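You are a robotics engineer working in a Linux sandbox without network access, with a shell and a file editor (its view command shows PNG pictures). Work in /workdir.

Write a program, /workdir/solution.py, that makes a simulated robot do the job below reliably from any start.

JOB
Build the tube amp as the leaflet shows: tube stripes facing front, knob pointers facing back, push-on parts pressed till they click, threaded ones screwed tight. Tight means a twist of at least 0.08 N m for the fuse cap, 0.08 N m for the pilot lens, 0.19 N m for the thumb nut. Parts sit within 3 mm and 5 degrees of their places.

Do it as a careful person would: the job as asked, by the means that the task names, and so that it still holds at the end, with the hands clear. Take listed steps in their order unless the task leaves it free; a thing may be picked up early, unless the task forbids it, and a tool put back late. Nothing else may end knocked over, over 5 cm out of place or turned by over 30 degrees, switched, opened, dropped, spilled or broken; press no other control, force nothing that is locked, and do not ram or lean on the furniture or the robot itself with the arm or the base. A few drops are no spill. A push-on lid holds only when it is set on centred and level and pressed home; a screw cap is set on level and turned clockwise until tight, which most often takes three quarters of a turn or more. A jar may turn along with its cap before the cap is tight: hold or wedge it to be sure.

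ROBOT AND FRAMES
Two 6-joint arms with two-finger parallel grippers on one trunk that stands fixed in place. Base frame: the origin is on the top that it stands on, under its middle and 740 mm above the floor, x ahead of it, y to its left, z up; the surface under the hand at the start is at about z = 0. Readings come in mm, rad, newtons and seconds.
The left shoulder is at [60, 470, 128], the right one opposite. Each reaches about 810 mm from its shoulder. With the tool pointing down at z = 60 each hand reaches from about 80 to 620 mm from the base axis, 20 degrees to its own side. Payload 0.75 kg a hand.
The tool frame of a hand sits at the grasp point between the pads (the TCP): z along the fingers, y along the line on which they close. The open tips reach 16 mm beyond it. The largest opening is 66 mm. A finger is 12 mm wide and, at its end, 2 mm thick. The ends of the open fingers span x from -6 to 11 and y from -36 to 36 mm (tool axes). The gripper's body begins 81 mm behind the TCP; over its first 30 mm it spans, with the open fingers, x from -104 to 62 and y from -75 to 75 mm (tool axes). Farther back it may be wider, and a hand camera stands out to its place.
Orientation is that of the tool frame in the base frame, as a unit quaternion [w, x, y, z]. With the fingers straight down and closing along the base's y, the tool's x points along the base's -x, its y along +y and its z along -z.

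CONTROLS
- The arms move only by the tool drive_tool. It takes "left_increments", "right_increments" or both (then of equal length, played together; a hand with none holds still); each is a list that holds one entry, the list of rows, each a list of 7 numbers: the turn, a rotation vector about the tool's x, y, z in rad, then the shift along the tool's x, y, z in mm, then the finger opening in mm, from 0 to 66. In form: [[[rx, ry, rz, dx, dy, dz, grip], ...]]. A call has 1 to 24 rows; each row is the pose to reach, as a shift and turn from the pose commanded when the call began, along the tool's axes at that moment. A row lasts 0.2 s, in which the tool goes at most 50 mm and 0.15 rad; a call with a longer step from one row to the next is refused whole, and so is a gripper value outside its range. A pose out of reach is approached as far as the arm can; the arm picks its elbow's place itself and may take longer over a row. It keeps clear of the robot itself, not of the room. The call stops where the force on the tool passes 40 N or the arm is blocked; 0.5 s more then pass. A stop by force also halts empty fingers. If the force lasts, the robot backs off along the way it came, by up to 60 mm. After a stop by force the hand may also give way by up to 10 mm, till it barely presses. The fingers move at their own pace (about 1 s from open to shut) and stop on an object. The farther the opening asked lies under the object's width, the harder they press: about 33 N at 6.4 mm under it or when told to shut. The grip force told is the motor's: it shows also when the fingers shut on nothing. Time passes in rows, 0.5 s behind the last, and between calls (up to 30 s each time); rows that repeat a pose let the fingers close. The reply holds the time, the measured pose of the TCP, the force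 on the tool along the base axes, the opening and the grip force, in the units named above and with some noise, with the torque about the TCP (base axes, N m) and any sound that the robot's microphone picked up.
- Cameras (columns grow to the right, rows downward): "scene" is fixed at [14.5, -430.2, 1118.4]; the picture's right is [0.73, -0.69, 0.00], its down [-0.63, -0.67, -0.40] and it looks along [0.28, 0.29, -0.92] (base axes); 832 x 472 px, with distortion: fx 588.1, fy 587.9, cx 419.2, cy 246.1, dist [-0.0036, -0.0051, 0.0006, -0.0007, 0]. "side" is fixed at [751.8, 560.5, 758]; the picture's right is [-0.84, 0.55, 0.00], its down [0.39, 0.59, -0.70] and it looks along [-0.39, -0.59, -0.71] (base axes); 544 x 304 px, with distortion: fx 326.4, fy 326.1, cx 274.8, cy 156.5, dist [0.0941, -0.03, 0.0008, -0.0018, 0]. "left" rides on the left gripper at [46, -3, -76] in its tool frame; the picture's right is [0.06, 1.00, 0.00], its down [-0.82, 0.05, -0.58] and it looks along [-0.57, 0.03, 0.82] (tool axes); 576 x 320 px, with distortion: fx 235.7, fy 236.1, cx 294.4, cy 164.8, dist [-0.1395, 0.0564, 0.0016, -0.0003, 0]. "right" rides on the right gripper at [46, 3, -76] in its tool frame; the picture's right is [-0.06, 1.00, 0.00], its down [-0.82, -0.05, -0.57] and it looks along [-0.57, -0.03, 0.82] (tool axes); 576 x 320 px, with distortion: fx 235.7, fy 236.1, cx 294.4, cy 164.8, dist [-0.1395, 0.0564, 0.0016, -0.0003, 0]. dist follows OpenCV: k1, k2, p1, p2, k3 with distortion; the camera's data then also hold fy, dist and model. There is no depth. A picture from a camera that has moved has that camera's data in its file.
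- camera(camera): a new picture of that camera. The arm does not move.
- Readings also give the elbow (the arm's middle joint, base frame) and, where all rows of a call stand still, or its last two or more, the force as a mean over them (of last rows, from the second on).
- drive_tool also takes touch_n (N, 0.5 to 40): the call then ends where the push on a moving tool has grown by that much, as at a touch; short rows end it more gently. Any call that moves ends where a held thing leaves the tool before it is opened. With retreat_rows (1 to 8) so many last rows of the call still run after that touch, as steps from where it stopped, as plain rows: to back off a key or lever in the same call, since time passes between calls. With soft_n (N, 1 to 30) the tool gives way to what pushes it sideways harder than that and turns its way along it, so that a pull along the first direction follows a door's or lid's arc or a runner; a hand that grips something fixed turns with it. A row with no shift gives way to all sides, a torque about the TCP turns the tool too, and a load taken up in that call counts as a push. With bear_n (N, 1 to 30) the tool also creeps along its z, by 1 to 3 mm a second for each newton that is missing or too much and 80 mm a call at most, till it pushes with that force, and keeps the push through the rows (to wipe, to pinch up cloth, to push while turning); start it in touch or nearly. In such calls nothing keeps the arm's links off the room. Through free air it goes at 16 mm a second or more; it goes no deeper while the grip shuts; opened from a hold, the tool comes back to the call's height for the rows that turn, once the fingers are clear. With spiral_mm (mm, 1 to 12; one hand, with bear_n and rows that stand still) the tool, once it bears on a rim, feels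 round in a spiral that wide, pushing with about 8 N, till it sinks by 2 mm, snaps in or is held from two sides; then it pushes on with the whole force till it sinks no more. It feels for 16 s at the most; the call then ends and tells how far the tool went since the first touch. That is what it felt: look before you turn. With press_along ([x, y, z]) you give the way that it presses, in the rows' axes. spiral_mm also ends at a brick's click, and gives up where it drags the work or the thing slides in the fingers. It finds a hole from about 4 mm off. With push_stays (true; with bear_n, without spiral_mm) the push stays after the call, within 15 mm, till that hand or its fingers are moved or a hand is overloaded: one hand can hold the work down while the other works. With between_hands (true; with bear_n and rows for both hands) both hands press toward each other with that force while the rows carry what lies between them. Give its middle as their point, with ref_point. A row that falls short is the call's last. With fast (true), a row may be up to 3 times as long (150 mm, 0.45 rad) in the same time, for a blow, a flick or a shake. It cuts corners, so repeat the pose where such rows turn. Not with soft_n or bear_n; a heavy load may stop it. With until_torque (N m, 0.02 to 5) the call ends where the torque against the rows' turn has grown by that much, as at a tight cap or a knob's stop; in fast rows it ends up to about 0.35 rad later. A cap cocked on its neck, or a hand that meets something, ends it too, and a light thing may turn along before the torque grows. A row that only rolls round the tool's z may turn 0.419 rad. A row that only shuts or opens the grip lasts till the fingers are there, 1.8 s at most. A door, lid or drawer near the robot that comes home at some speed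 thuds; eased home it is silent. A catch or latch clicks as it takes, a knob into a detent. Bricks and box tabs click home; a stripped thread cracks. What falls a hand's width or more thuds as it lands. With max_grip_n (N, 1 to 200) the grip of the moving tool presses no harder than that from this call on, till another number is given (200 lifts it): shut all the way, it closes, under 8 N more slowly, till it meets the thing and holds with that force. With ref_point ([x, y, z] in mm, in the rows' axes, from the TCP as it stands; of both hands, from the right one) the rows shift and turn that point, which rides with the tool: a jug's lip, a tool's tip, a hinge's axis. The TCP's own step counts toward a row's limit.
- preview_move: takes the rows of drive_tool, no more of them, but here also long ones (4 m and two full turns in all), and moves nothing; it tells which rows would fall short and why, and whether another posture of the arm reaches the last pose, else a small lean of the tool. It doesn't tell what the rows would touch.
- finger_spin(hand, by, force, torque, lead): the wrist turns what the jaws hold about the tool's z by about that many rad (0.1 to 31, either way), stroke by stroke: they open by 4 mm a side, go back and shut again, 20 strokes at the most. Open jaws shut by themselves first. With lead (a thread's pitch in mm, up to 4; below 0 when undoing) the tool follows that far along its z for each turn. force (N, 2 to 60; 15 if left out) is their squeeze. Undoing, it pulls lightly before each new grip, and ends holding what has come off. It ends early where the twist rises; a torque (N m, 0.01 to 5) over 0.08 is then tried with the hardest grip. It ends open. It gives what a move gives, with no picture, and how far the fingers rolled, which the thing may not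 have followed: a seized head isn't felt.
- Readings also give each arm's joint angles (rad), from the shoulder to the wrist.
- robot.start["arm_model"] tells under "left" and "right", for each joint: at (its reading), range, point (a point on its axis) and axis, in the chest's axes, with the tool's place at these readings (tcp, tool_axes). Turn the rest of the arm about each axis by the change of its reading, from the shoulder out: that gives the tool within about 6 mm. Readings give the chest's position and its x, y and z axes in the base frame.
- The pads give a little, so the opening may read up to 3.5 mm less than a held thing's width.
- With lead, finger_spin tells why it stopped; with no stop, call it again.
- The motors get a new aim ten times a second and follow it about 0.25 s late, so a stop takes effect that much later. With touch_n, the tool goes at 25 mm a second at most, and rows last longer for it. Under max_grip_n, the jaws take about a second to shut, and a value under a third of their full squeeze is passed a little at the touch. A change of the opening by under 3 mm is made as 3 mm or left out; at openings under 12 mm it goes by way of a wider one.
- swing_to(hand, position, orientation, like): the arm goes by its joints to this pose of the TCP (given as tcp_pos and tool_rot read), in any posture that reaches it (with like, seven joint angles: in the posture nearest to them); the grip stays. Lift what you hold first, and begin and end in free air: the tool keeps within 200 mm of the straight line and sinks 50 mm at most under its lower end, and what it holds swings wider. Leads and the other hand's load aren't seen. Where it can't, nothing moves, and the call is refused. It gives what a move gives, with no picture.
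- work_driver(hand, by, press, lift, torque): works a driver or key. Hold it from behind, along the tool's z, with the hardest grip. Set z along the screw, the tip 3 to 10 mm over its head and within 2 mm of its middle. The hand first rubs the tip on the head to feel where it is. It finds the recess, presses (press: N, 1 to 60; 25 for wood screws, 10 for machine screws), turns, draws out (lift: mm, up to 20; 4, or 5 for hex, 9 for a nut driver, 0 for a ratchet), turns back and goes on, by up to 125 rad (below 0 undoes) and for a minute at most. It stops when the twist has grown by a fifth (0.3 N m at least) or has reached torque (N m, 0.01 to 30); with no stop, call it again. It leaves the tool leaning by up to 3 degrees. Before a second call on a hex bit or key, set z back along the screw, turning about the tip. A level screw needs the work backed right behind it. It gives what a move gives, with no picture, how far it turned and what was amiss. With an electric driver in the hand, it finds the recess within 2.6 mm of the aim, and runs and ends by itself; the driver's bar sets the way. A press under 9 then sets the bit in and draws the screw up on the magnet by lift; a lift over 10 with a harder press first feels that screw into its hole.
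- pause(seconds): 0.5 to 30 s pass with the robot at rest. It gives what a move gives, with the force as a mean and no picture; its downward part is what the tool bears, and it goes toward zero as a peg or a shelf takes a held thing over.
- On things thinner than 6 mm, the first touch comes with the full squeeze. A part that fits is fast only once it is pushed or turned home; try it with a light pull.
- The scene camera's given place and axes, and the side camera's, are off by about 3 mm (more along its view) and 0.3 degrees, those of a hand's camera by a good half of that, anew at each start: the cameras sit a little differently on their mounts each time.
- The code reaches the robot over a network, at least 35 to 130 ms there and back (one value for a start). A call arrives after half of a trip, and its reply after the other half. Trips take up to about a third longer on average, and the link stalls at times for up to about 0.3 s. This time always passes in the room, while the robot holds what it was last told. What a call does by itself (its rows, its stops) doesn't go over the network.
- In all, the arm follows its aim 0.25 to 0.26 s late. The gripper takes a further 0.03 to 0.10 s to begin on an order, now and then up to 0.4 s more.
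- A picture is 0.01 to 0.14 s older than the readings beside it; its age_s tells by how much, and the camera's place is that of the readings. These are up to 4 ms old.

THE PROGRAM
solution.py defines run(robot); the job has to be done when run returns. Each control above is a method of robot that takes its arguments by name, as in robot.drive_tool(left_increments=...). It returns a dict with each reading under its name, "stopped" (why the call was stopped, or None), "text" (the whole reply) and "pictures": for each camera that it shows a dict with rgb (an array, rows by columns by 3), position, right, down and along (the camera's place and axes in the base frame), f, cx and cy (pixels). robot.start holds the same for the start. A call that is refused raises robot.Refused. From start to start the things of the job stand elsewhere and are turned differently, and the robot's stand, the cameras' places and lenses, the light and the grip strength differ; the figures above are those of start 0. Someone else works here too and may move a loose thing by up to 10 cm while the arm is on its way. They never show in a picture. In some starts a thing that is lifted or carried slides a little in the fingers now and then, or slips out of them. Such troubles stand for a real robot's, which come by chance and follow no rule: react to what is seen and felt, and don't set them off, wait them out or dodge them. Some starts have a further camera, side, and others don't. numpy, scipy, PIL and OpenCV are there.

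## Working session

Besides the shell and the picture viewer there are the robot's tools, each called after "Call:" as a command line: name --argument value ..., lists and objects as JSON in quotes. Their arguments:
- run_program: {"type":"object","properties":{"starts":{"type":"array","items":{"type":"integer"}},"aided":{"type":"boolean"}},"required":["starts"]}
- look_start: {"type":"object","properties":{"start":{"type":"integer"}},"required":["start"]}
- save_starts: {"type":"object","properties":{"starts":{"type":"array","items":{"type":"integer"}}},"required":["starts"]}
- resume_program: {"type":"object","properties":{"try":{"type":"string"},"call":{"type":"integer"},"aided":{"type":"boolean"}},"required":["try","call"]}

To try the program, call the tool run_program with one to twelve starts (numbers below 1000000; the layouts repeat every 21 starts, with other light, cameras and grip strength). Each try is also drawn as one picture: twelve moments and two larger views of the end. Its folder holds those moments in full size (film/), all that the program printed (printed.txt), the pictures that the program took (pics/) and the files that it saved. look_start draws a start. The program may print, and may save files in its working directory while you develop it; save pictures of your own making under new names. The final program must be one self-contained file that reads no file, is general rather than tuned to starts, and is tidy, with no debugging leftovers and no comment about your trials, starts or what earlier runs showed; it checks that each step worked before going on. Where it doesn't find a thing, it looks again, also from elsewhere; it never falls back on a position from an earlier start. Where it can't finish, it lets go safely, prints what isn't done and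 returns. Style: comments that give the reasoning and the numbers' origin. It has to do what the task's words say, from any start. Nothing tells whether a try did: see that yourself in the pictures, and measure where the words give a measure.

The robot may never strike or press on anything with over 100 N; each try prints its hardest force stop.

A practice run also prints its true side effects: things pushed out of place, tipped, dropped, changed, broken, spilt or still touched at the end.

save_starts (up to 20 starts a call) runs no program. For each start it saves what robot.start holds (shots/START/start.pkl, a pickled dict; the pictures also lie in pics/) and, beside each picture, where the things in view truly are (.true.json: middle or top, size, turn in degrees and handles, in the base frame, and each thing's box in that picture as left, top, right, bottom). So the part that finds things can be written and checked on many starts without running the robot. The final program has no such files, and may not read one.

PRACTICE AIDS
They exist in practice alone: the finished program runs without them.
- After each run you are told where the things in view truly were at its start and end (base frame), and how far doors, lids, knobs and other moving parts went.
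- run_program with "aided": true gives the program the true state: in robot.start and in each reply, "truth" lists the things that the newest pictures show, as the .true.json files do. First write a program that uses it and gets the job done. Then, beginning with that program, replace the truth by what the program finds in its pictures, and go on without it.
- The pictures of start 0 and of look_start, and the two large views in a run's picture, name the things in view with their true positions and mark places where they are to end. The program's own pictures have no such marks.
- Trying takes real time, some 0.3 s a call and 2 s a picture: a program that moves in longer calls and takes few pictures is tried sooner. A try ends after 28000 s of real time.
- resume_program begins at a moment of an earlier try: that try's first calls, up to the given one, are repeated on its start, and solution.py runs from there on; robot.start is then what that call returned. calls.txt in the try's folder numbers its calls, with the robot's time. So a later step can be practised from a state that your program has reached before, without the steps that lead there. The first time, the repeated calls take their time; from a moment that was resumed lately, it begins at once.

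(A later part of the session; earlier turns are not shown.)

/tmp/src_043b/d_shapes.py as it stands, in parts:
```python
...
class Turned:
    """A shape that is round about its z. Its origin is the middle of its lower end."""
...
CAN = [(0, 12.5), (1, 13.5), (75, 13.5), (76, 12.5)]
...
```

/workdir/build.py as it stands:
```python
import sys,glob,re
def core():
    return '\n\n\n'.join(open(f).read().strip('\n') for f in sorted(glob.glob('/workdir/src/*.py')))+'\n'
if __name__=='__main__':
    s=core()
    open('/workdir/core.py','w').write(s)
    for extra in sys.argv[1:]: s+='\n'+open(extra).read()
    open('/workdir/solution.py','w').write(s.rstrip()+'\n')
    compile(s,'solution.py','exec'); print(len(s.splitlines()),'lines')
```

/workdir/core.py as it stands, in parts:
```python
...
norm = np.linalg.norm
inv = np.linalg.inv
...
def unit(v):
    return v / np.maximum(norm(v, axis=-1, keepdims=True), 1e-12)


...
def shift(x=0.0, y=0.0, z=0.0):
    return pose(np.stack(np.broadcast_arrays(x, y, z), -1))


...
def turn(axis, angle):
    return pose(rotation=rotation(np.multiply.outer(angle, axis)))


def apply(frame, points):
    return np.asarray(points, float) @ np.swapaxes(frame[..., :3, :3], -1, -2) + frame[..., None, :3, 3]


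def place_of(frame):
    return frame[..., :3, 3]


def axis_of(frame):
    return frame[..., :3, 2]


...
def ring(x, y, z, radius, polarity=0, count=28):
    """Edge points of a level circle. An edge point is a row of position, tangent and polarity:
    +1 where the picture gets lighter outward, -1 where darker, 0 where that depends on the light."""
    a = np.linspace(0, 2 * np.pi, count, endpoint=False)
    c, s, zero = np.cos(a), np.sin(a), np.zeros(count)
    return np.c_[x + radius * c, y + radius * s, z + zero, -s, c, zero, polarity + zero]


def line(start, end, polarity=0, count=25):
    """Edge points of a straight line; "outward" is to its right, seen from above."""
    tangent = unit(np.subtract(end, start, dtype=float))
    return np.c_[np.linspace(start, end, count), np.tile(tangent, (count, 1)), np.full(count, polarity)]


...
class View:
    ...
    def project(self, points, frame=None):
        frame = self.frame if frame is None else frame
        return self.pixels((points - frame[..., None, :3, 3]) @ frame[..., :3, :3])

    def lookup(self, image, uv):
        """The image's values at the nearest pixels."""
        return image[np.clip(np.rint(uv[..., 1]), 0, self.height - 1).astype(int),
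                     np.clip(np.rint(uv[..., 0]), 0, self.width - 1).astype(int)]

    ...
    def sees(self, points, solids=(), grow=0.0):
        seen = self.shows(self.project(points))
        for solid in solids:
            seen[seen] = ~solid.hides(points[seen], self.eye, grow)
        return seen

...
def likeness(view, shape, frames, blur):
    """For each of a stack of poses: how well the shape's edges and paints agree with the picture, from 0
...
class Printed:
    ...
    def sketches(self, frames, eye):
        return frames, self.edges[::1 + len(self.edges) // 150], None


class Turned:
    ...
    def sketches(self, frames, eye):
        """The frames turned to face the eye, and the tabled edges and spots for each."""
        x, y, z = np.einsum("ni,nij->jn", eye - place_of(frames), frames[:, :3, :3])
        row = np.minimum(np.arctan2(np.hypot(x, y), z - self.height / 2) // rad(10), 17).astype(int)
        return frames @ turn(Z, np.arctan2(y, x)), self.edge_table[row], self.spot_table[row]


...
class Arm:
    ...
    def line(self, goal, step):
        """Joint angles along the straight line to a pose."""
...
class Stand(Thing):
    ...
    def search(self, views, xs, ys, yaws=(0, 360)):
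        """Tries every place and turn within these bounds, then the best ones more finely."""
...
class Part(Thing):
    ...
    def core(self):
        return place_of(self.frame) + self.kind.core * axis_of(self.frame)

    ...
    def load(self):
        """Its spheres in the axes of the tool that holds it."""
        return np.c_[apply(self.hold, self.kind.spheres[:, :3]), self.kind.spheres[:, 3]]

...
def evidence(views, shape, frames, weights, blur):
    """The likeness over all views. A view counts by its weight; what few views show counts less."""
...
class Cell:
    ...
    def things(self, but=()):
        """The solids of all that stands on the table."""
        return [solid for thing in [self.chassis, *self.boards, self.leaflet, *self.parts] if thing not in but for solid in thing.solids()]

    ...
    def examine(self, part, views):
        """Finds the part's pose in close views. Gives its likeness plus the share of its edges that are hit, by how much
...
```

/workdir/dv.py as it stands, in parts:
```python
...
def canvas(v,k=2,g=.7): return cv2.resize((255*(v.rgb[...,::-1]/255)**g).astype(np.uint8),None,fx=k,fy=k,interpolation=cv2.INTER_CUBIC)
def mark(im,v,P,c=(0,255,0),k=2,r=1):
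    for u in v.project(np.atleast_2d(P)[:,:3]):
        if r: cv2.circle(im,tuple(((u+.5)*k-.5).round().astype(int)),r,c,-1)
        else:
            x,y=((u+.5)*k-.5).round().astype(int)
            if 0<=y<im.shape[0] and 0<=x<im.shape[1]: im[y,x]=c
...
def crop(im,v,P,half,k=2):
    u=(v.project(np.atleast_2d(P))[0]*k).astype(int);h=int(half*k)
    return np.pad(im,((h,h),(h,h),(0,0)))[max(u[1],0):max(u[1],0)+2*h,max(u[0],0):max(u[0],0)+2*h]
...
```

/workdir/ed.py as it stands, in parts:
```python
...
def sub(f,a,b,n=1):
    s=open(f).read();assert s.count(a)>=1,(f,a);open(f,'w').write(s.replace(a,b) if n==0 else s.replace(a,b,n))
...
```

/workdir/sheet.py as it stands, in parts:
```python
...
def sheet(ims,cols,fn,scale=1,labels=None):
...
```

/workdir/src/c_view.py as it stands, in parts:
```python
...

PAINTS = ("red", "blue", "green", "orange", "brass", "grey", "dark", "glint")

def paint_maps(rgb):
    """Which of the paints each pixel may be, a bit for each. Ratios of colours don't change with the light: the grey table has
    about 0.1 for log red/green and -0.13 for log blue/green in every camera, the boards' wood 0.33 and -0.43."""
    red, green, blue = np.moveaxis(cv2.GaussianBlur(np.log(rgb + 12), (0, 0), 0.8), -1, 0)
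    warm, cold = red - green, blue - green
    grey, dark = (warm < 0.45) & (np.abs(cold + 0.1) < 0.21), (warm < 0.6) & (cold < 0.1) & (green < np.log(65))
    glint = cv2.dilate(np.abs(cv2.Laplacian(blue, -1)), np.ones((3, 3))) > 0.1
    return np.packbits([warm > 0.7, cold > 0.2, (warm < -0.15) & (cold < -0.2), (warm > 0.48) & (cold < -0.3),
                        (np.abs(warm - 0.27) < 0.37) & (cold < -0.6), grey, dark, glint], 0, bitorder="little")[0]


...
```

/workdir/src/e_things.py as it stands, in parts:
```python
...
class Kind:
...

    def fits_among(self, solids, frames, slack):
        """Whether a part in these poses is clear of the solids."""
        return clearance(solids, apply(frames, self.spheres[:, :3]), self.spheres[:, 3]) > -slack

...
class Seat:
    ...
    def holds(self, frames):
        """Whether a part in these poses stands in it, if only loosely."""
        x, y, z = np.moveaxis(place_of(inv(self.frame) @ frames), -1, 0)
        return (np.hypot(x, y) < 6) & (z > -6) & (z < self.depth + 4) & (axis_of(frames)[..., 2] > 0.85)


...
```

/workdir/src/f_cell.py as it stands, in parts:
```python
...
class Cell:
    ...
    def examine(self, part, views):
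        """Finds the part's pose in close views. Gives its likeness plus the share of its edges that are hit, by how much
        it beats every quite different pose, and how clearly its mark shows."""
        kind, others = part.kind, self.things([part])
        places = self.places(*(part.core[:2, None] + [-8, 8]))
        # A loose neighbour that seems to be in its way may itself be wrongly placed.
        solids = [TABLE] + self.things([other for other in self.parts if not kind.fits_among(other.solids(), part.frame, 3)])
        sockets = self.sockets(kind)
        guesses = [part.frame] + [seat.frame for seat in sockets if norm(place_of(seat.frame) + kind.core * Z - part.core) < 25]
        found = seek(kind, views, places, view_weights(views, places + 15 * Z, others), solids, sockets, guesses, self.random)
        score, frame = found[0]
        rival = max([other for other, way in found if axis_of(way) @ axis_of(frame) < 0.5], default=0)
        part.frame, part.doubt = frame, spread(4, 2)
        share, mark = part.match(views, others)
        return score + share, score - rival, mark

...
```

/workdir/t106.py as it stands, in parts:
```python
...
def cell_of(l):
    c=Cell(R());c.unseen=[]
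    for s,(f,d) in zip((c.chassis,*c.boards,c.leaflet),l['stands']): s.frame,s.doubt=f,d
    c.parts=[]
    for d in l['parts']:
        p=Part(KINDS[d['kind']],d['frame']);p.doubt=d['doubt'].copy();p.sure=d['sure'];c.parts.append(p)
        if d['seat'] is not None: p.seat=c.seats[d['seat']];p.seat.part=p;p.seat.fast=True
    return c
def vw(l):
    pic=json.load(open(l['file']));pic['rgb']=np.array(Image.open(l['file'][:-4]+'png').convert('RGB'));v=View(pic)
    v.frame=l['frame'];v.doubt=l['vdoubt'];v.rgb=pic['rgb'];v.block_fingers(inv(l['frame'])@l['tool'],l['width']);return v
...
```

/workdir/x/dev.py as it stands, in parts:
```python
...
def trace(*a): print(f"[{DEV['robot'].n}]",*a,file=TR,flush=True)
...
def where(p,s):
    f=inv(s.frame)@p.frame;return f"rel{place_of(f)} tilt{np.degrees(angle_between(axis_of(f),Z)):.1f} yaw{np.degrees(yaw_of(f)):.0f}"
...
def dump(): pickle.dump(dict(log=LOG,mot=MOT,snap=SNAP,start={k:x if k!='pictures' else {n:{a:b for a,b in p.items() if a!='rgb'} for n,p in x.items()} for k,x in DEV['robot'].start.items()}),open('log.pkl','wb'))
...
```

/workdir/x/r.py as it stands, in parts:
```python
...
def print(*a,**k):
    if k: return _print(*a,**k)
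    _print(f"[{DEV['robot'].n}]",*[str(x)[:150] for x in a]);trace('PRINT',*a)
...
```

View /workdir/v/b.png

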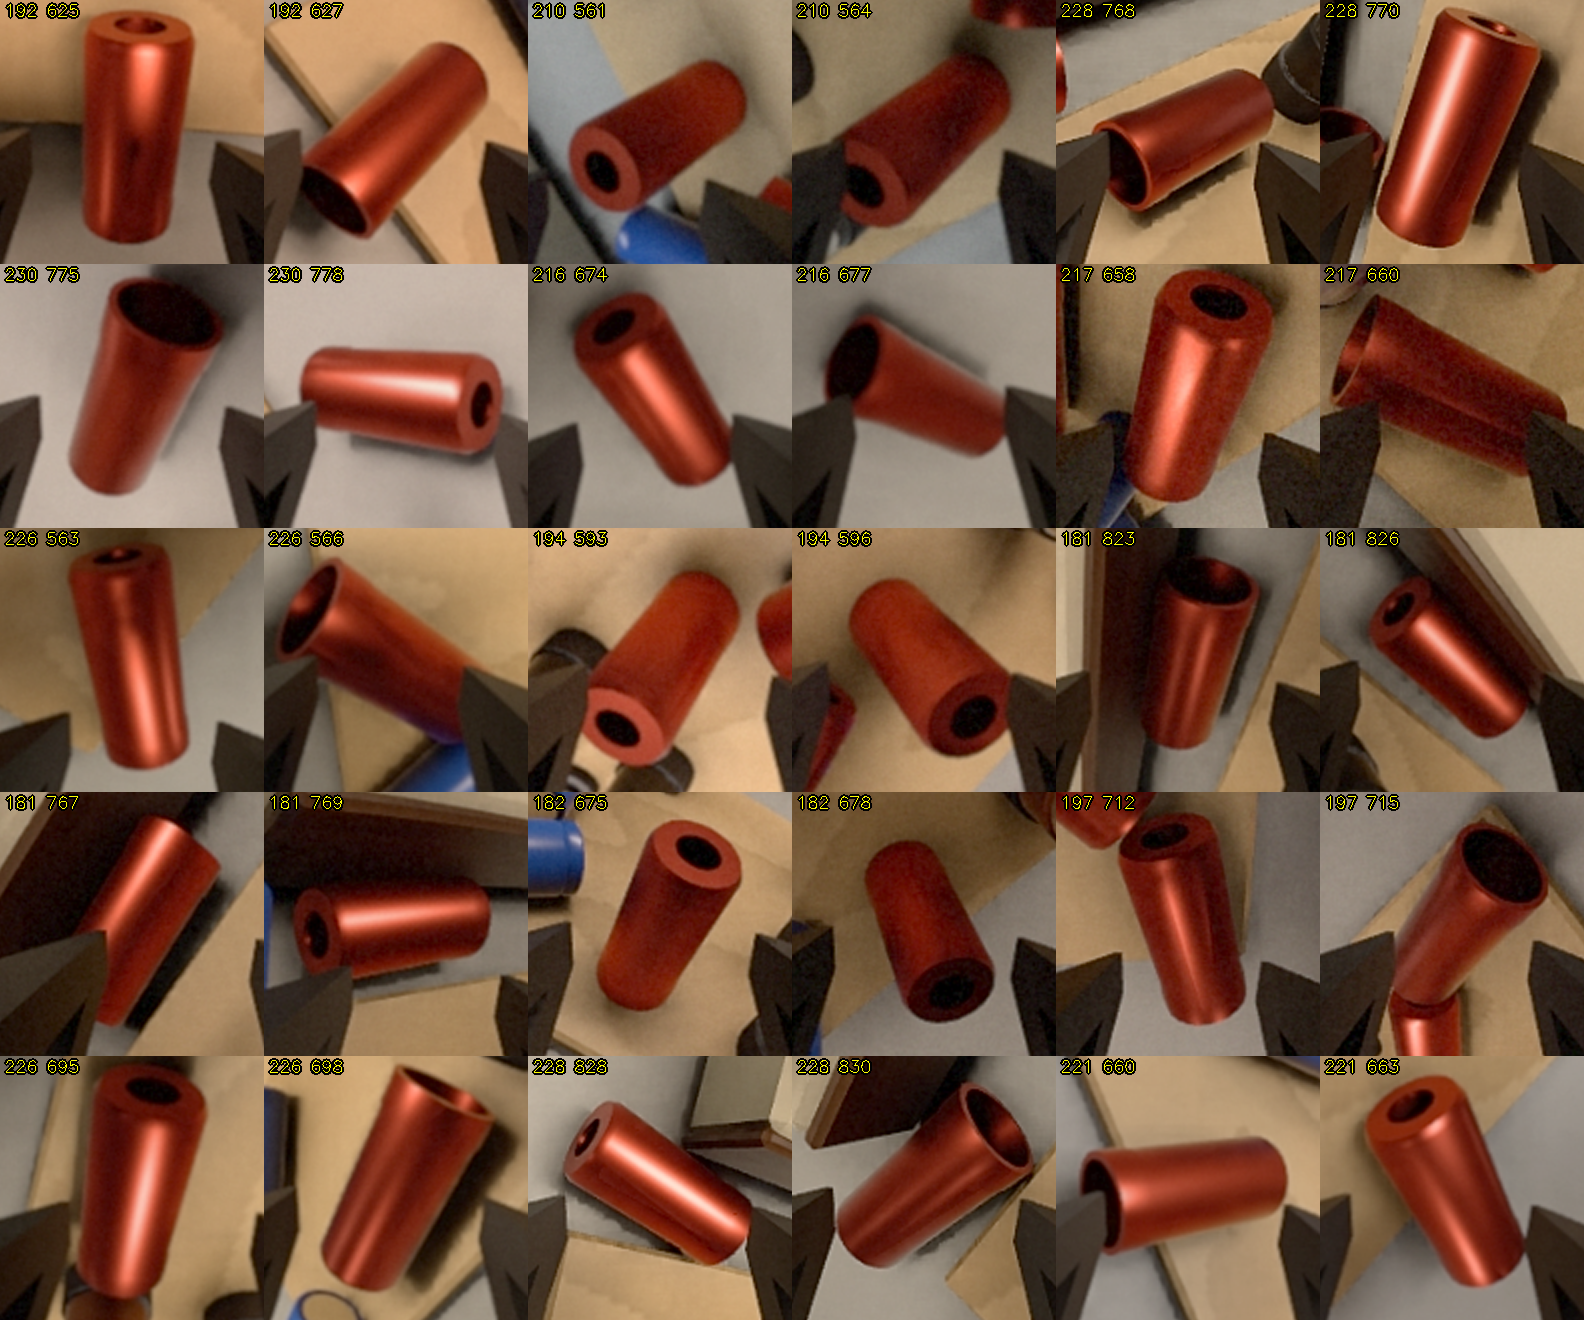

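View /workdir/v/a.png

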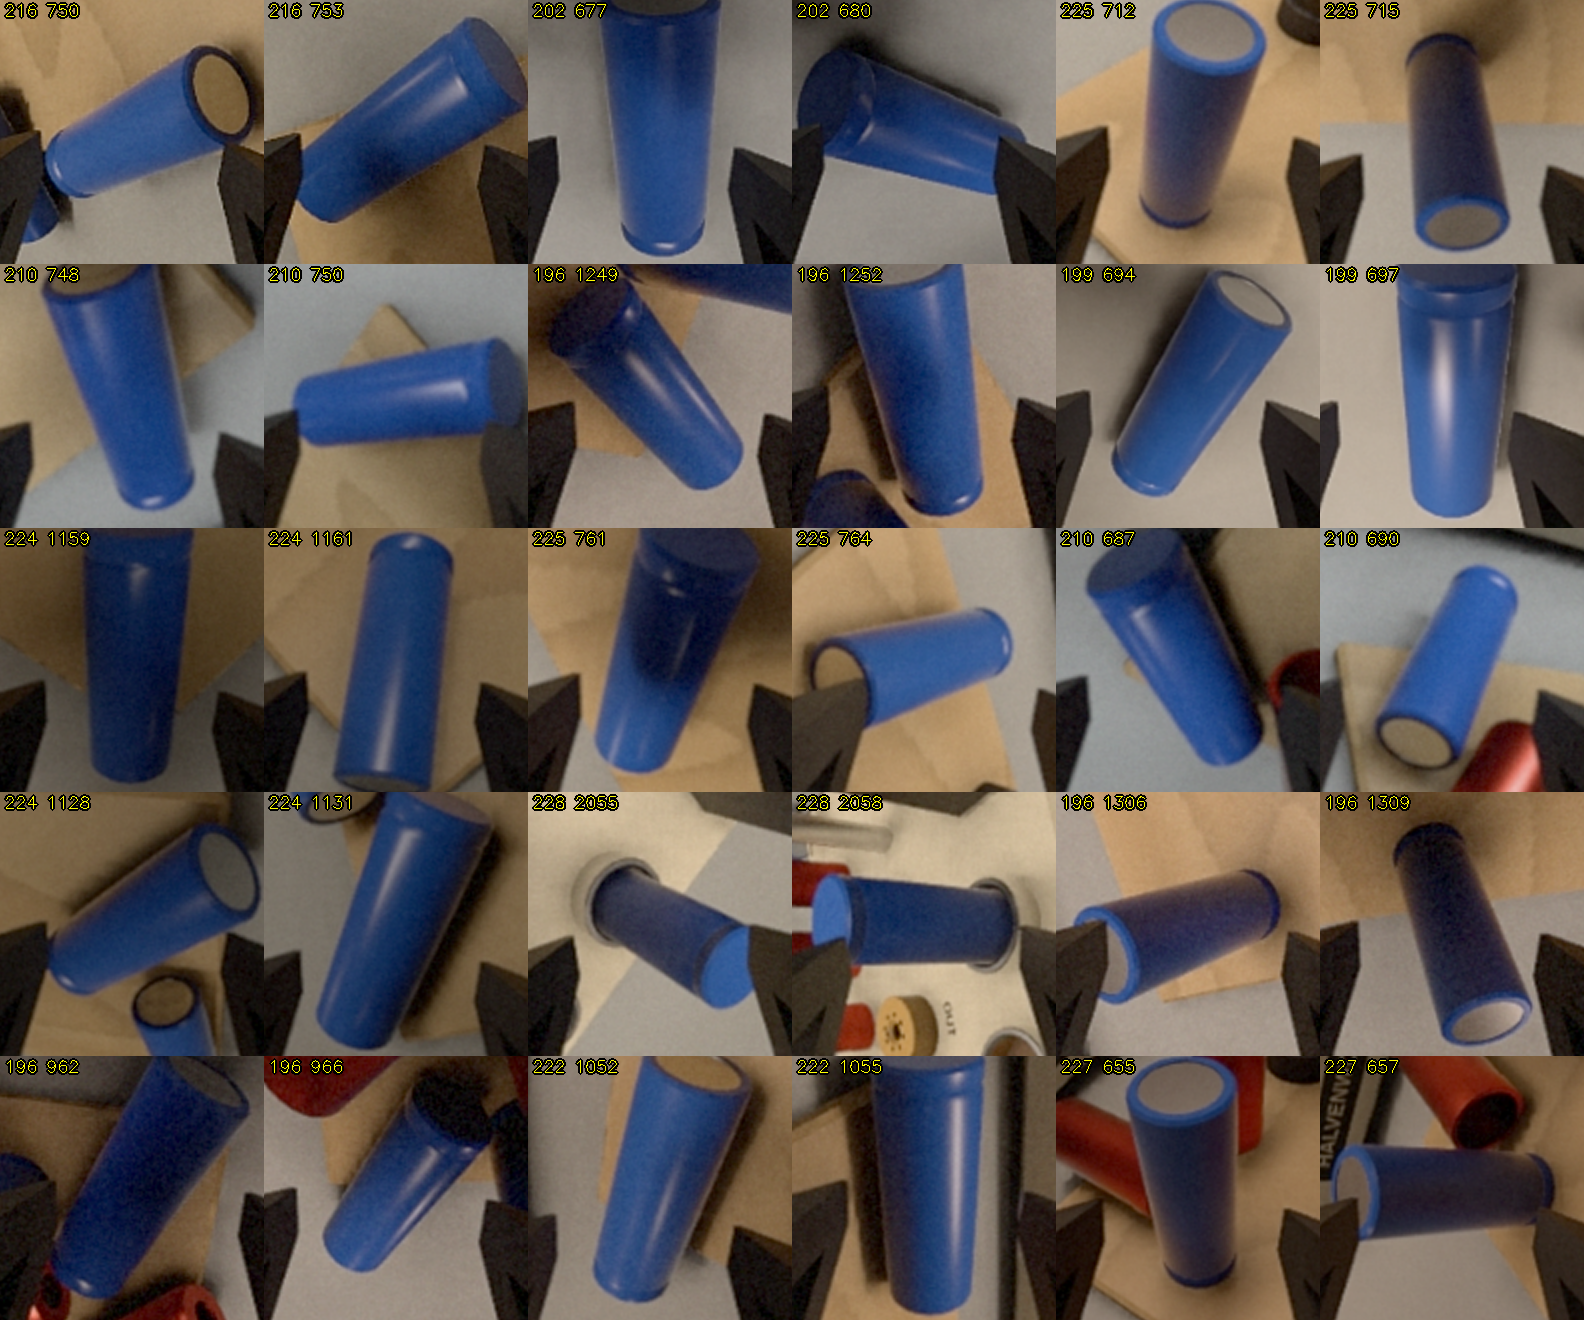

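```bash
cd /workdir && cat > t114.py <<'EOF'
from t106 import *
D=pickle.load(open('/tmp/insp.pkl','rb'));out=[]
for run,call,name,at,ls in D:
    if name!='capacitor' or run.endswith('228'): continue
    c=cell_of(ls[-1]);p=min([p for p in c.parts if p.kind.name==name],key=lambda p:norm(p.core-at))
    if norm(p.core-at)>6: continue
    V=[vw(l) for l in ls];sc,lead,_=c.examine(p,V)
    if sc<1.2: continue
    for v,l in zip(V,ls):
        e=apply(inv(p.frame),[v.eye])[0]
        for z in(0,76):
            cosv=unit(e-z*Z)[2]*(1 if z else -1)
            if cosv<.25: continue
            P=apply(p.frame,np.vstack([ring(0,0,z,r,0,8)[:,:3] for r in(2,5)]));ok=v.sees(P,c.things([p]))
            if ok.sum()<8: continue
            lg=cv2.GaussianBlur(np.log(v.rgb.astype(np.float32)+12),(0,0),0.8);r,g,b=np.median(v.lookup(lg,v.project(P[ok])),0)
            out.append((run,l['call'],z,lead,r-g,b-g,np.exp(g)-12,abs(axis_of(p.frame)[2])>.5))
pickle.dump(out,open('/tmp/ends.pkl','wb'))
import matplotlib
EOF
time python3 t114.py; cat > /tmp/p.py <<'EOF'
import pickle,numpy as np,cv2
o=pickle.load(open('/tmp/ends.pkl','rb'));im=np.full((700,1400,3),255,np.uint8)
for run,call,z,lead,w,c,g,st in o:
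    col=(0,0,255) if z else (255,0,0)
    cv2.circle(im,(int(350+c*350),int(690-np.log(g+12)*180+400)),4,col,-1 if lead>.07 else 1)
    cv2.circle(im,(int(1050+c*350),int(350-w*400)),4,col,-1 if lead>.07 else 1)
for x in(350,1050): cv2.line(im,(x,0),(x,700),(0,0,0),1);cv2.line(im,(x+70,0),(x+70,700),(150,150,150),1)
cv2.line(im,(700,350),(1400,350),(0,0,0),1)
for g in(10,20,30,50,100): y=int(690-np.log(g+12)*180+400);cv2.line(im,(0,y),(700,y),(200,200,200),1);cv2.putText(im,str(g),(0,y),0,.5,(0,0,0))
cv2.imwrite('/workdir/v/a.png',im);print(len(o))
EOF
python3 /tmp/p.py
```

```text
183Traceback (most recent call last):
  File "/workdir/t114.py", line 19, in <module>
    import matplotlib
ModuleNotFoundError: No module named 'matplotlib'

real	1m24.748s
user	1m22.275s
sys	0m1.305s
```

View /workdir/v/a.png

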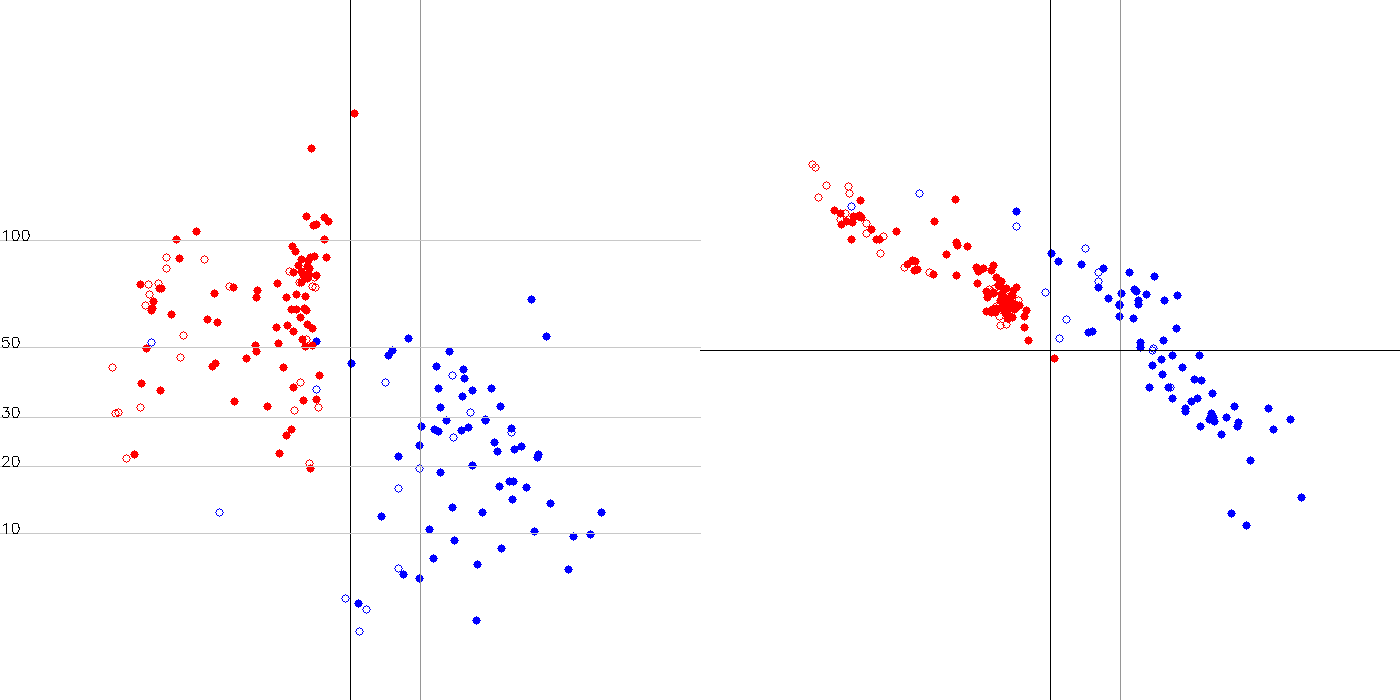

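```bash
cd /workdir && rm -rf /tmp/src_045 && cp -r src /tmp/src_045 && cat > t115.py <<'EOF'
# leads of examine on logged inspections
from t106 import *
D=pickle.load(open('/tmp/insp.pkl','rb'));kind=sys.argv[1];step=int(sys.argv[2]);out=[]
for run,call,name,at,ls in [d for d in D if d[2]==kind][::step]:
    c=cell_of(ls[-1]);p=min([p for p in c.parts if p.kind.name==name],key=lambda p:norm(p.core-at))
    if norm(p.core-at)>12: continue
    for s in c.seats:
        if s.part is p: s.fast=False
    m=re.search(r'\[%d\] INSPECT.*? ax\[(.*?)\]'%call,open(f'runs/{run}/trace.txt').read());ax=np.array(m[1].split(),float)/100
    V=[vw(l) for l in ls[:2]];sc,lead,_=c.examine(p,V);flip=axis_of(p.frame)@ax<0
    out.append((round(100*lead),round(100*sc),run[2:3]+'_'+run[-3:],call,'FLIP'*int(flip)))
out.sort();print(kind,len(out),np.percentile([o[0] for o in out],[10,25,50,75]),np.percentile([o[1] for o in out],[10,25,50,75]));print(out[:14]);print([o for o in out if o[4]])
EOF
python3 build.py; (python3 t115.py capacitor 1 > /tmp/c0.txt & python3 t115.py "thumb nut" 1 > /tmp/n0.txt; wait); cat /tmp/c0.txt /tmp/n0.txt; grep -n "paints\b" src/*.py | head -20
```

```text
2340 lines
capacitor 135 [ 4.  8. 11. 15.] [111.2 145.  156.  163. ]
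[(0, 158, '3_196', 971, ''), (1, 137, '5_224', 1068, 'FLIP'), (1, 155, '5_210', 745, 'FLIP'), (1, 164, '4_213', 911, ''), (2, 148, '5_222', 1059, ''), (2, 151, '3_196', 1143, ''), (2, 151, '4_211', 768, ''), (3, 153, '4_210', 723, 'FLIP'), (3, 158, '0_192', 713, ''), (4, 148, '3_196', 876, ''), (4, 151, '0_180', 908, 'FLIP'), (4, 153, '0_192', 665, ''), (4, 158, '3_196', 944, ''), (4, 162, '4_216', 599, '')]
[(1, 137, '5_224', 1068, 'FLIP'), (1, 155, '5_210', 745, 'FLIP'), (3, 153, '4_210', 723, 'FLIP'), (4, 151, '0_180', 908, 'FLIP')]
thumb nut 88 [ 8. 14. 17. 19.] [141.7  151.   155.   159.25]
[(1, 47, '4_213', 480, ''), (2, 142, '5_219', 1060, ''), (3, 120, '5_219', 1364, ''), (3, 141, '5_219', 1371, ''), (5, 154, '5_222', 1353, ''), (6, 138, '4_216', 1082, ''), (7, 135, '4_211', 977, ''), (8, 135, '0_185', 1260, ''), (8, 144, '5_219', 1315, ''), (8, 154, '4_217', 1366, ''), (9, 149, '5_219', 1065, ''), (10, 147, '3_202', 912, ''), (10, 151, '5_219', 1335, ''), (11, 128, '0_192', 1095, '')]
[]
src/c_view.py:10:    """Which of the paints each pixel may be, a bit for each. Ratios of colours don't change with the light: the grey table has
src/c_view.py:56:        self.log, self.paints = cv2.GaussianBlur(np.log(rgb + 25), (0, 0), 0.7), paint_maps(rgb)
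src/c_view.py:161:    """For each of a stack of poses: how well the shape's edges and paints agree with the picture, from 0
src/c_view.py:171:        right = (view.lookup(view.paints, uv) >> paint) % 2 == 1
src/d_shapes.py:22:    def __init__(self, outline, rims, bends=(), glass=None, paints=(), mark=()):
src/d_shapes.py:36:                          for z, r, paint in paints for a in rad([-50, -25, 0, 25, 50])])
src/d_shapes.py:170:                       paints=[(2, 3, "glint"), (19, 3, "glint"), (28, 12.1, "grey"), (35, 6, "grey")]),
src/d_shapes.py:173:                         paints=[(*at, "green") for at in LENS_DOME] + [(3, 6, "glint"), (12, 11.7, "glint")]),
src/d_shapes.py:175:                   paints=[(0, 8, "dark"), (1, 12.5, "dark"), (7, 10.7, "dark"), (13, 10.5, "dark"), (18, 7, "grey")],
src/d_shapes.py:182:                     [(60.2, 14.3)], paints=[(z, 14.3, "red") for z in (15, 31, 47)] + [(62, 10, "red")]),
src/d_shapes.py:183:    "capacitor": Turned(CAN, [(76, 10.4)], CAN, paints=[(z, 13.5, "blue") for z in (15, 38, 61)] + [(0, 6, "blue"), (76, 6, "grey")]),
src/d_shapes.py:190:                        paints=[(4, 10, "brass"), (9, 12.8, "brass"), (14, 10, "brass"), (14, 6, "brass")]),
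src/e_things.py:293:        painted = cv2.GaussianBlur((view.paints >> PAINTS.index(kind.paint) & 1).astype(np.float32), (0, 0), 2)
```

```bash
cd /workdir && cat > /tmp/e.py <<'EOF'
import sys; sys.path.insert(0,'/workdir')
from ed import *
f='src/c_view.py'
sub(f,'"grey", "dark", "glint")','"grey", "dark", "glint", "mirror", "dull")')
sub(f,'''    return np.packbits([warm > 0.7, cold > 0.2, (warm < -0.15) & (cold < -0.2), (warm > 0.48) & (cold < -0.3),
                        (np.abs(warm - 0.27) < 0.37) & (cold < -0.6), grey, dark, glint], 0, bitorder="little")[0]
''','''    mirror = (cold < -0.03) & (green > np.log(27))  # bare metal shows the table or a board; a blue end in the shade is just dull
    masks = [warm > 0.7, cold > 0.2, (warm < -0.15) & (cold < -0.2), (warm > 0.48) & (cold < -0.3),
             (np.abs(warm - 0.27) < 0.37) & (cold < -0.6), grey, dark, glint, mirror, ~mirror]
    return sum(mask.astype(np.int16) << bit for bit, mask in enumerate(masks))
''')
f='src/d_shapes.py'
sub(f,'''    "capacitor": Turned(CAN, [(76, 10.4)], CAN, paints=[(z, 13.5, "blue") for z in (15, 38, 61)] + [(0, 6, "blue"), (76, 6, "grey")]),
''','''    "capacitor": Turned(CAN, [(76, 10.4)], CAN, paints=[(z, 13.5, "blue") for z in (15, 38, 61)]
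                        + [(z, radius, paint) for z, paint in ((0, "dull"), (76, "mirror")) for radius in (1, 5)]),
''')
f='src/e_things.py'
sub(f,'''        """Whether a part in these poses stands in it, if only loosely."""
        x, y, z = np.moveaxis(place_of(inv(self.frame) @ frames), -1, 0)
        return (np.hypot(x, y) < 6) & (z > -6) & (z < self.depth + 4) & (axis_of(frames)[..., 2] > 0.85)
''','''        """Whether a part in these poses stands in it, if only loosely or on its head."""
        frames = np.where(frames[..., 2:3, 2:3] > 0, frames, self.kind.flipped(frames))
        x, y, z = np.moveaxis(place_of(inv(self.frame) @ frames), -1, 0)
        return (np.hypot(x, y) < 6) & (z > -6) & (z < self.depth + 4) & (axis_of(frames)[..., 2] > 0.85)
''')
sub(f,'''    def fits_among(self''','''    def flipped(self, frames):
        """These poses with the part's ends swapped."""
        return frames @ shift(z=self.height) @ turn(X, np.pi)

    def fits_among(self''')
f='src/f_cell.py'
sub(f,'''kind.core * Z - part.core) < 25]
''','''kind.core * Z - part.core) < 25]
        guesses += [kind.flipped(frame) for frame in guesses if kind.round]
''')
EOF
python3 /tmp/e.py; python3 build.py; (python3 t115.py capacitor 1 > /tmp/c1.txt & python3 t115.py "thumb nut" 1 > /tmp/n1.txt; wait); cat /tmp/c1.txt /tmp/n1.txt
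```

```text
2349 lines
capacitor 135 [ 8. 12. 16. 21.] [147.4 154.  160.  165. ]
[(0, 152, '4_216', 545, 'FLIP'), (0, 165, '4_213', 911, ''), (2, 123, '0_185', 673, ''), (2, 158, '5_228', 1040, 'FLIP'), (3, 168, '4_216', 599, 'FLIP'), (4, 147, '5_210', 745, ''), (6, 169, '5_224', 1166, ''), (7, 142, '3_196', 876, ''), (7, 149, '3_196', 1309, ''), (7, 150, '4_211', 768, ''), (7, 154, '0_192', 672, ''), (7, 166, '3_212', 786, ''), (8, 144, '4_217', 853, ''), (8, 149, '3_197', 944, '')]
[(0, 152, '4_216', 545, 'FLIP'), (2, 158, '5_228', 1040, 'FLIP'), (3, 168, '4_216', 599, 'FLIP'), (10, 165, '0_192', 713, 'FLIP'), (14, 156, '5_228', 2058, 'FLIP'), (17, 152, '5_228', 1312, 'FLIP'), (17, 158, '5_228', 1859, 'FLIP'), (17, 160, '5_228', 1323, 'FLIP'), (19, 151, '5_228', 1921, 'FLIP'), (19, 154, '5_228', 1763, 'FLIP'), (20, 141, '5_228', 1697, 'FLIP'), (21, 157, '5_228', 1984, 'FLIP'), (22, 147, '5_228', 1853, 'FLIP'), (22, 161, '5_228', 1194, 'FLIP'), (23, 154, '5_228', 1105, 'FLIP'), (23, 157, '5_228', 1134, 'FLIP'), (24, 150, '5_228', 1795, 'FLIP'), (24, 154, '5_228', 1254, 'FLIP'), (24, 156, '5_228', 1996, 'FLIP'), (24, 159, '5_228', 1249, 'FLIP'), (24, 160, '5_228', 1189, 'FLIP'), (25, 152, '5_228', 1140, 'FLIP'), (25, 153, '5_228', 1708, 'FLIP'), (25, 154, '5_228', 2053, 'FLIP'), (25, 162, '5_228', 1937, 'FLIP')]
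thumb nut 88 [ 8. 14. 16. 18.] [141.7 152.  156.  160. ]
[(1, 47, '4_213', 480, ''), (2, 142, '5_219', 1060, ''), (5, 156, '5_222', 1353, ''), (6, 123, '5_219', 1364, ''), (6, 131, '0_192', 1099, ''), (6, 134, '0_185', 1260, ''), (6, 139, '4_216', 1082, ''), (7, 152, '4_217', 1366, ''), (8, 128, '4_211', 977, ''), (8, 158, '4_219', 1342, ''), (10, 141, '5_219', 1065, ''), (10, 147, '5_219', 1315, ''), (10, 148, '3_202', 912, ''), (10, 155, '0_178', 337, '')]
[]
```

```bash
cd /workdir && cat > t116.py <<'EOF'
from t106 import *
import core
D=pickle.load(open('/tmp/insp.pkl','rb'));want=[a.split(':') for a in sys.argv[1:]];ims=[];lab=[]
_seek=core.seek;S={}
def sk(*a): S['f']=_seek(*a);return S['f']
core.seek=sk
for r,cc in want:
  for run,call,name,at,ls in D:
    if run[2:3]+'_'+run[-3:]!=r or call!=int(cc): continue
    c=cell_of(ls[-1]);p=min([p for p in c.parts if p.kind.name==name],key=lambda p:norm(p.core-at))
    V=[vw(l) for l in ls[:2]];c.examine(p,V);s,f=S['f'][0];rs,rf=max([(o,w) for o,w in S['f'] if axis_of(w)@axis_of(f)<.5],key=lambda t:t[0])
    print(r,cc,len(ls),np.round([s,rs],2),[np.round([likeness(v,p.kind.shape,np.array([f,rf]),1.0)[0]],2) for v in V])
    for v in V:
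        im=canvas(v,2)
        for fr,col in((f,(0,255,0)),(rf,(0,0,255))):
            F,e,sp=p.kind.shape.sketches(fr[None],v.eye);sp=sp[0];sp=sp[sp[:,3]>=8];mark(im,v,apply(F[0],e[0][:,:3]),col,2,0)
            if len(sp): mark(im,v,apply(F[0],sp[:,:3]),col,2,1)
        ims.append(crop(im,v,at,90,2));lab.append(r+' '+cc)
sheet(ims,4,'v/a.png',1,lab)
EOF
python3 t116.py 4_216:545 4_213:911 0_185:673 5_228:1040 4_216:599 5_210:745 0_192:713 5_224:1166
```

```text
4_216 545 2 [0.62 0.61] [array([[0.86, 0.58]]), array([[0.56, 0.83]])]
4_213 911 4 [0.7 0.7] [array([[0.82, 0.83]]), array([[0.82, 0.81]])]
0_185 673 2 [0.46 0.44] [array([[0.61, 0.37]]), array([[0.44, 0.64]])]
5_228 1040 2 [0.66 0.64] [array([[0.74, 0.71]]), array([[0.79, 0.77]])]
4_216 599 4 [0.73 0.7 ] [array([[0.8 , 0.81]]), array([[0.88, 0.85]])]
5_210 745 3 [0.68 0.64] [array([[0.83, 0.73]]), array([[0.76, 0.77]])]
0_192 713 4 [0.73 0.63] [array([[0.83, 0.82]]), array([[0.87, 0.65]])]
5_224 1166 4 [0.72 0.66] [array([[0.88, 0.68]]), array([[0.78, 0.84]])]
```

View /workdir/v/a.png

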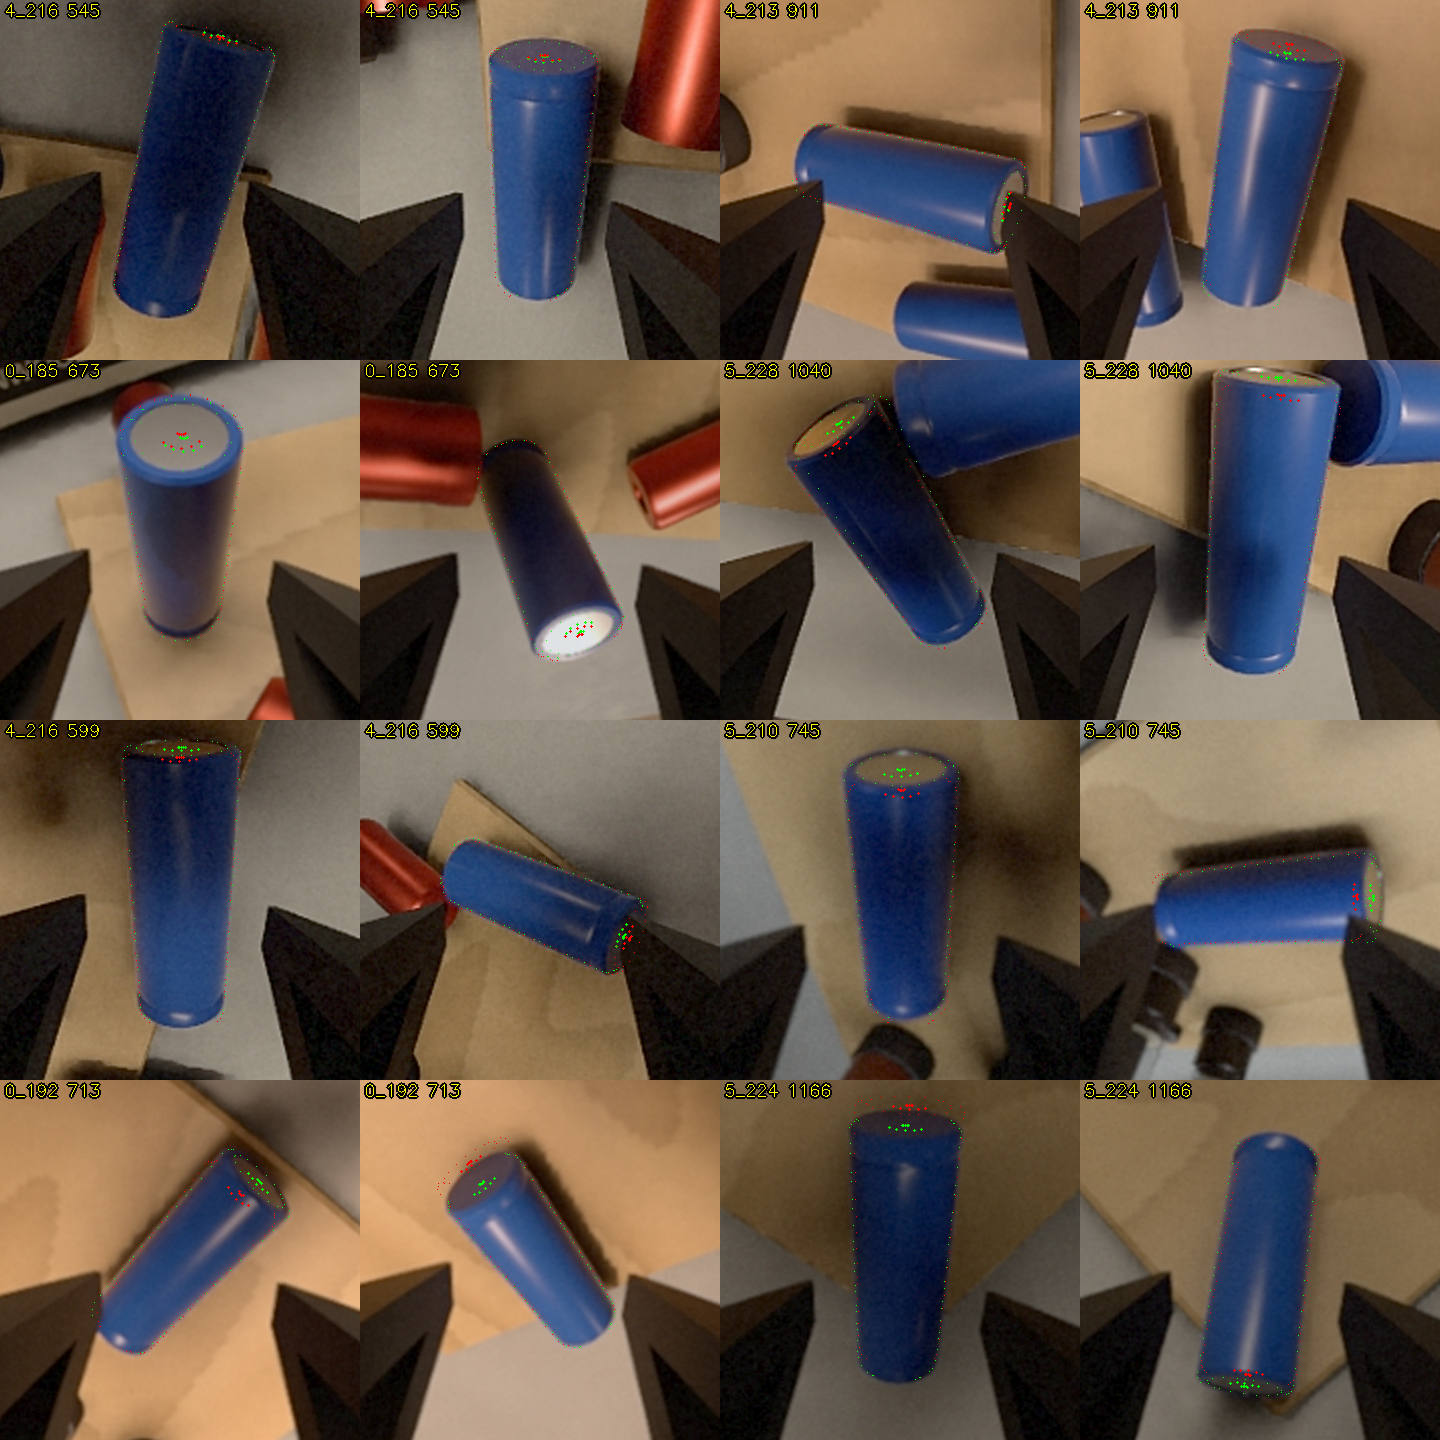

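```bash
cd /workdir && cat > /tmp/e.py <<'EOF'
import sys; sys.path.insert(0,'/workdir')
from ed import *
f='src/c_view.py'
sub(f,'''    mirror = (cold < -0.03) & (green > np.log(27))  # bare metal shows the table or a board; a blue end in the shade is just dull
''','''    # Bare metal mirrors the table, a board or a lamp. A blue end in the shade has lost its colour and is just dull.
    mirror = (cold < -0.03) & (green > np.log(27)) | (green > np.log(200))
''')
f='src/d_shapes.py'
sub(f,'for radius in (1, 5)]','for radius in (-5, 5)]')
EOF
python3 /tmp/e.py; python3 build.py; cat > t117.py <<'EOF'
# same-place flip test
from t106 import *
D=pickle.load(open('/tmp/insp.pkl','rb'));kind=sys.argv[1];step=int(sys.argv[2]);out=[]
for run,call,name,at,ls in [d for d in D if d[2]==kind][::step]:
    c=cell_of(ls[-1]);p=min([p for p in c.parts if p.kind.name==name],key=lambda p:norm(p.core-at))
    if norm(p.core-at)>12: continue
    for s in c.seats:
        if s.part is p: s.fast=False
    m=re.search(r'\[%d\] INSPECT.*? ax\[(.*?)\]'%call,open(f'runs/{run}/trace.txt').read());ax=np.array(m[1].split(),float)/100
    if run.endswith('228') and call>1030 and name=='capacitor' and (abs(ax[2])>.9 and call<2105 or call==1040): ax=-ax
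    row=[]
    for n in sorted({2,len(ls)}):
        V=[vw(l) for l in ls[:n]];sc,lead,_=c.examine(p,V);sg=np.sign(axis_of(p.frame)@ax)
        e=evidence(V,p.kind.shape,np.array([p.frame,p.kind.flipped(p.frame)]),np.ones((n,2)),1.0)
        row+=[round(100*sg*(e[0]-e[1])),round(100*sg*lead)]
    if sc>1: out.append((*row,run[2:3]+'_'+run[-3:],call))
out.sort(key=lambda o:o[0]);print(kind,len(out),np.percentile([o[0] for o in out],[10,25,50,75]),np.percentile([o[1] for o in out],[10,25,50,75]));print(out[:16]);print(sorted(out,key=lambda o:o[1])[:16])
EOF
(python3 t117.py capacitor 1 > /tmp/c1.txt & python3 t117.py shield 1 > /tmp/n1.txt; wait); cat /tmp/c1.txt /tmp/n1.txt
```

```text
2350 lines
capacitor 135 [11. 18. 22. 24.] [ 8. 12. 16. 20.]
[(-22, -10, -5, -9, '0_192', 713), (-7, -4, -14, -9, '4_216', 599), (-1, 0, '4_216', 545), (0, 8, '0_182', 834), (1, 5, 9, 9, '0_192', 672), (1, -4, -11, -3, '4_213', 911), (2, 11, 13, 15, '4_210', 723), (3, 4, 11, 10, '3_196', 876), (4, 8, '5_224', 1131), (6, 4, '3_212', 786), (6, 5, 11, 10, '4_211', 768), (9, 8, '3_197', 944), (10, 8, '4_230', 1102), (11, 11, '0_185', 789), (11, 8, '4_217', 853), (12, 12, '0_182', 717)]
[(-22, -10, -5, -9, '0_192', 713), (-7, -4, -14, -9, '4_216', 599), (1, -4, -11, -3, '4_213', 911), (-1, 0, '4_216', 545), (3, 4, 11, 10, '3_196', 876), (6, 4, '3_212', 786), (1, 5, 9, 9, '0_192', 672), (6, 5, 11, 10, '4_211', 768), (17, 5, '5_228', 1040), (21, 6, 11, 10, '5_224', 1166), (14, 7, 20, 16, '5_210', 745), (0, 8, '0_182', 834), (4, 8, '5_224', 1131), (9, 8, '3_197', 944), (10, 8, '4_230', 1102), (11, 8, '4_217', 853)]
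shield 167 [ 8. 11. 14. 17.] [ 5.  7.  9. 11.]
[(1, 0, 0, 1, '0_181', 813), (4, 2, 3, 4, '4_216', 640), (5, 5, 7, 6, '0_178', 535), (5, 5, 9, 8, '0_182', 682), (5, -2, '4_211', 631), (6, 4, 11, 10, '3_209', 586), (7, 0, 9, 5, '4_210', 630), (7, 7, 6, 4, '4_230', 602), (7, 6, '5_224', 903), (7, 6, '5_226', 617), (8, 3, '0_181', 785), (8, 6, '0_185', 628), (8, 4, 10, 5, '3_194', 717), (8, 6, '4_213', 740), (8, 7, '4_213', 846), (8, 9, '4_217', 753)]
[(5, -2, '4_211', 631), (1, 0, 0, 1, '0_181', 813), (7, 0, 9, 5, '4_210', 630), (4, 2, 3, 4, '4_216', 640), (10, 2, '5_227', 705), (11, 2, 10, 3, '0_185', 720), (8, 3, '0_181', 785), (10, 3, 10, 4, '0_181', 847), (11, 3, '5_222', 718), (13, 3, 13, 9, '3_212', 618), (14, 3, 10, 3, '5_228', 772), (6, 4, 11, 10, '3_209', 586), (8, 4, 10, 5, '3_194', 717), (9, 4, '0_192', 566), (11, 4, '0_181', 795), (5, 5, 7, 6, '0_178', 535)]
```

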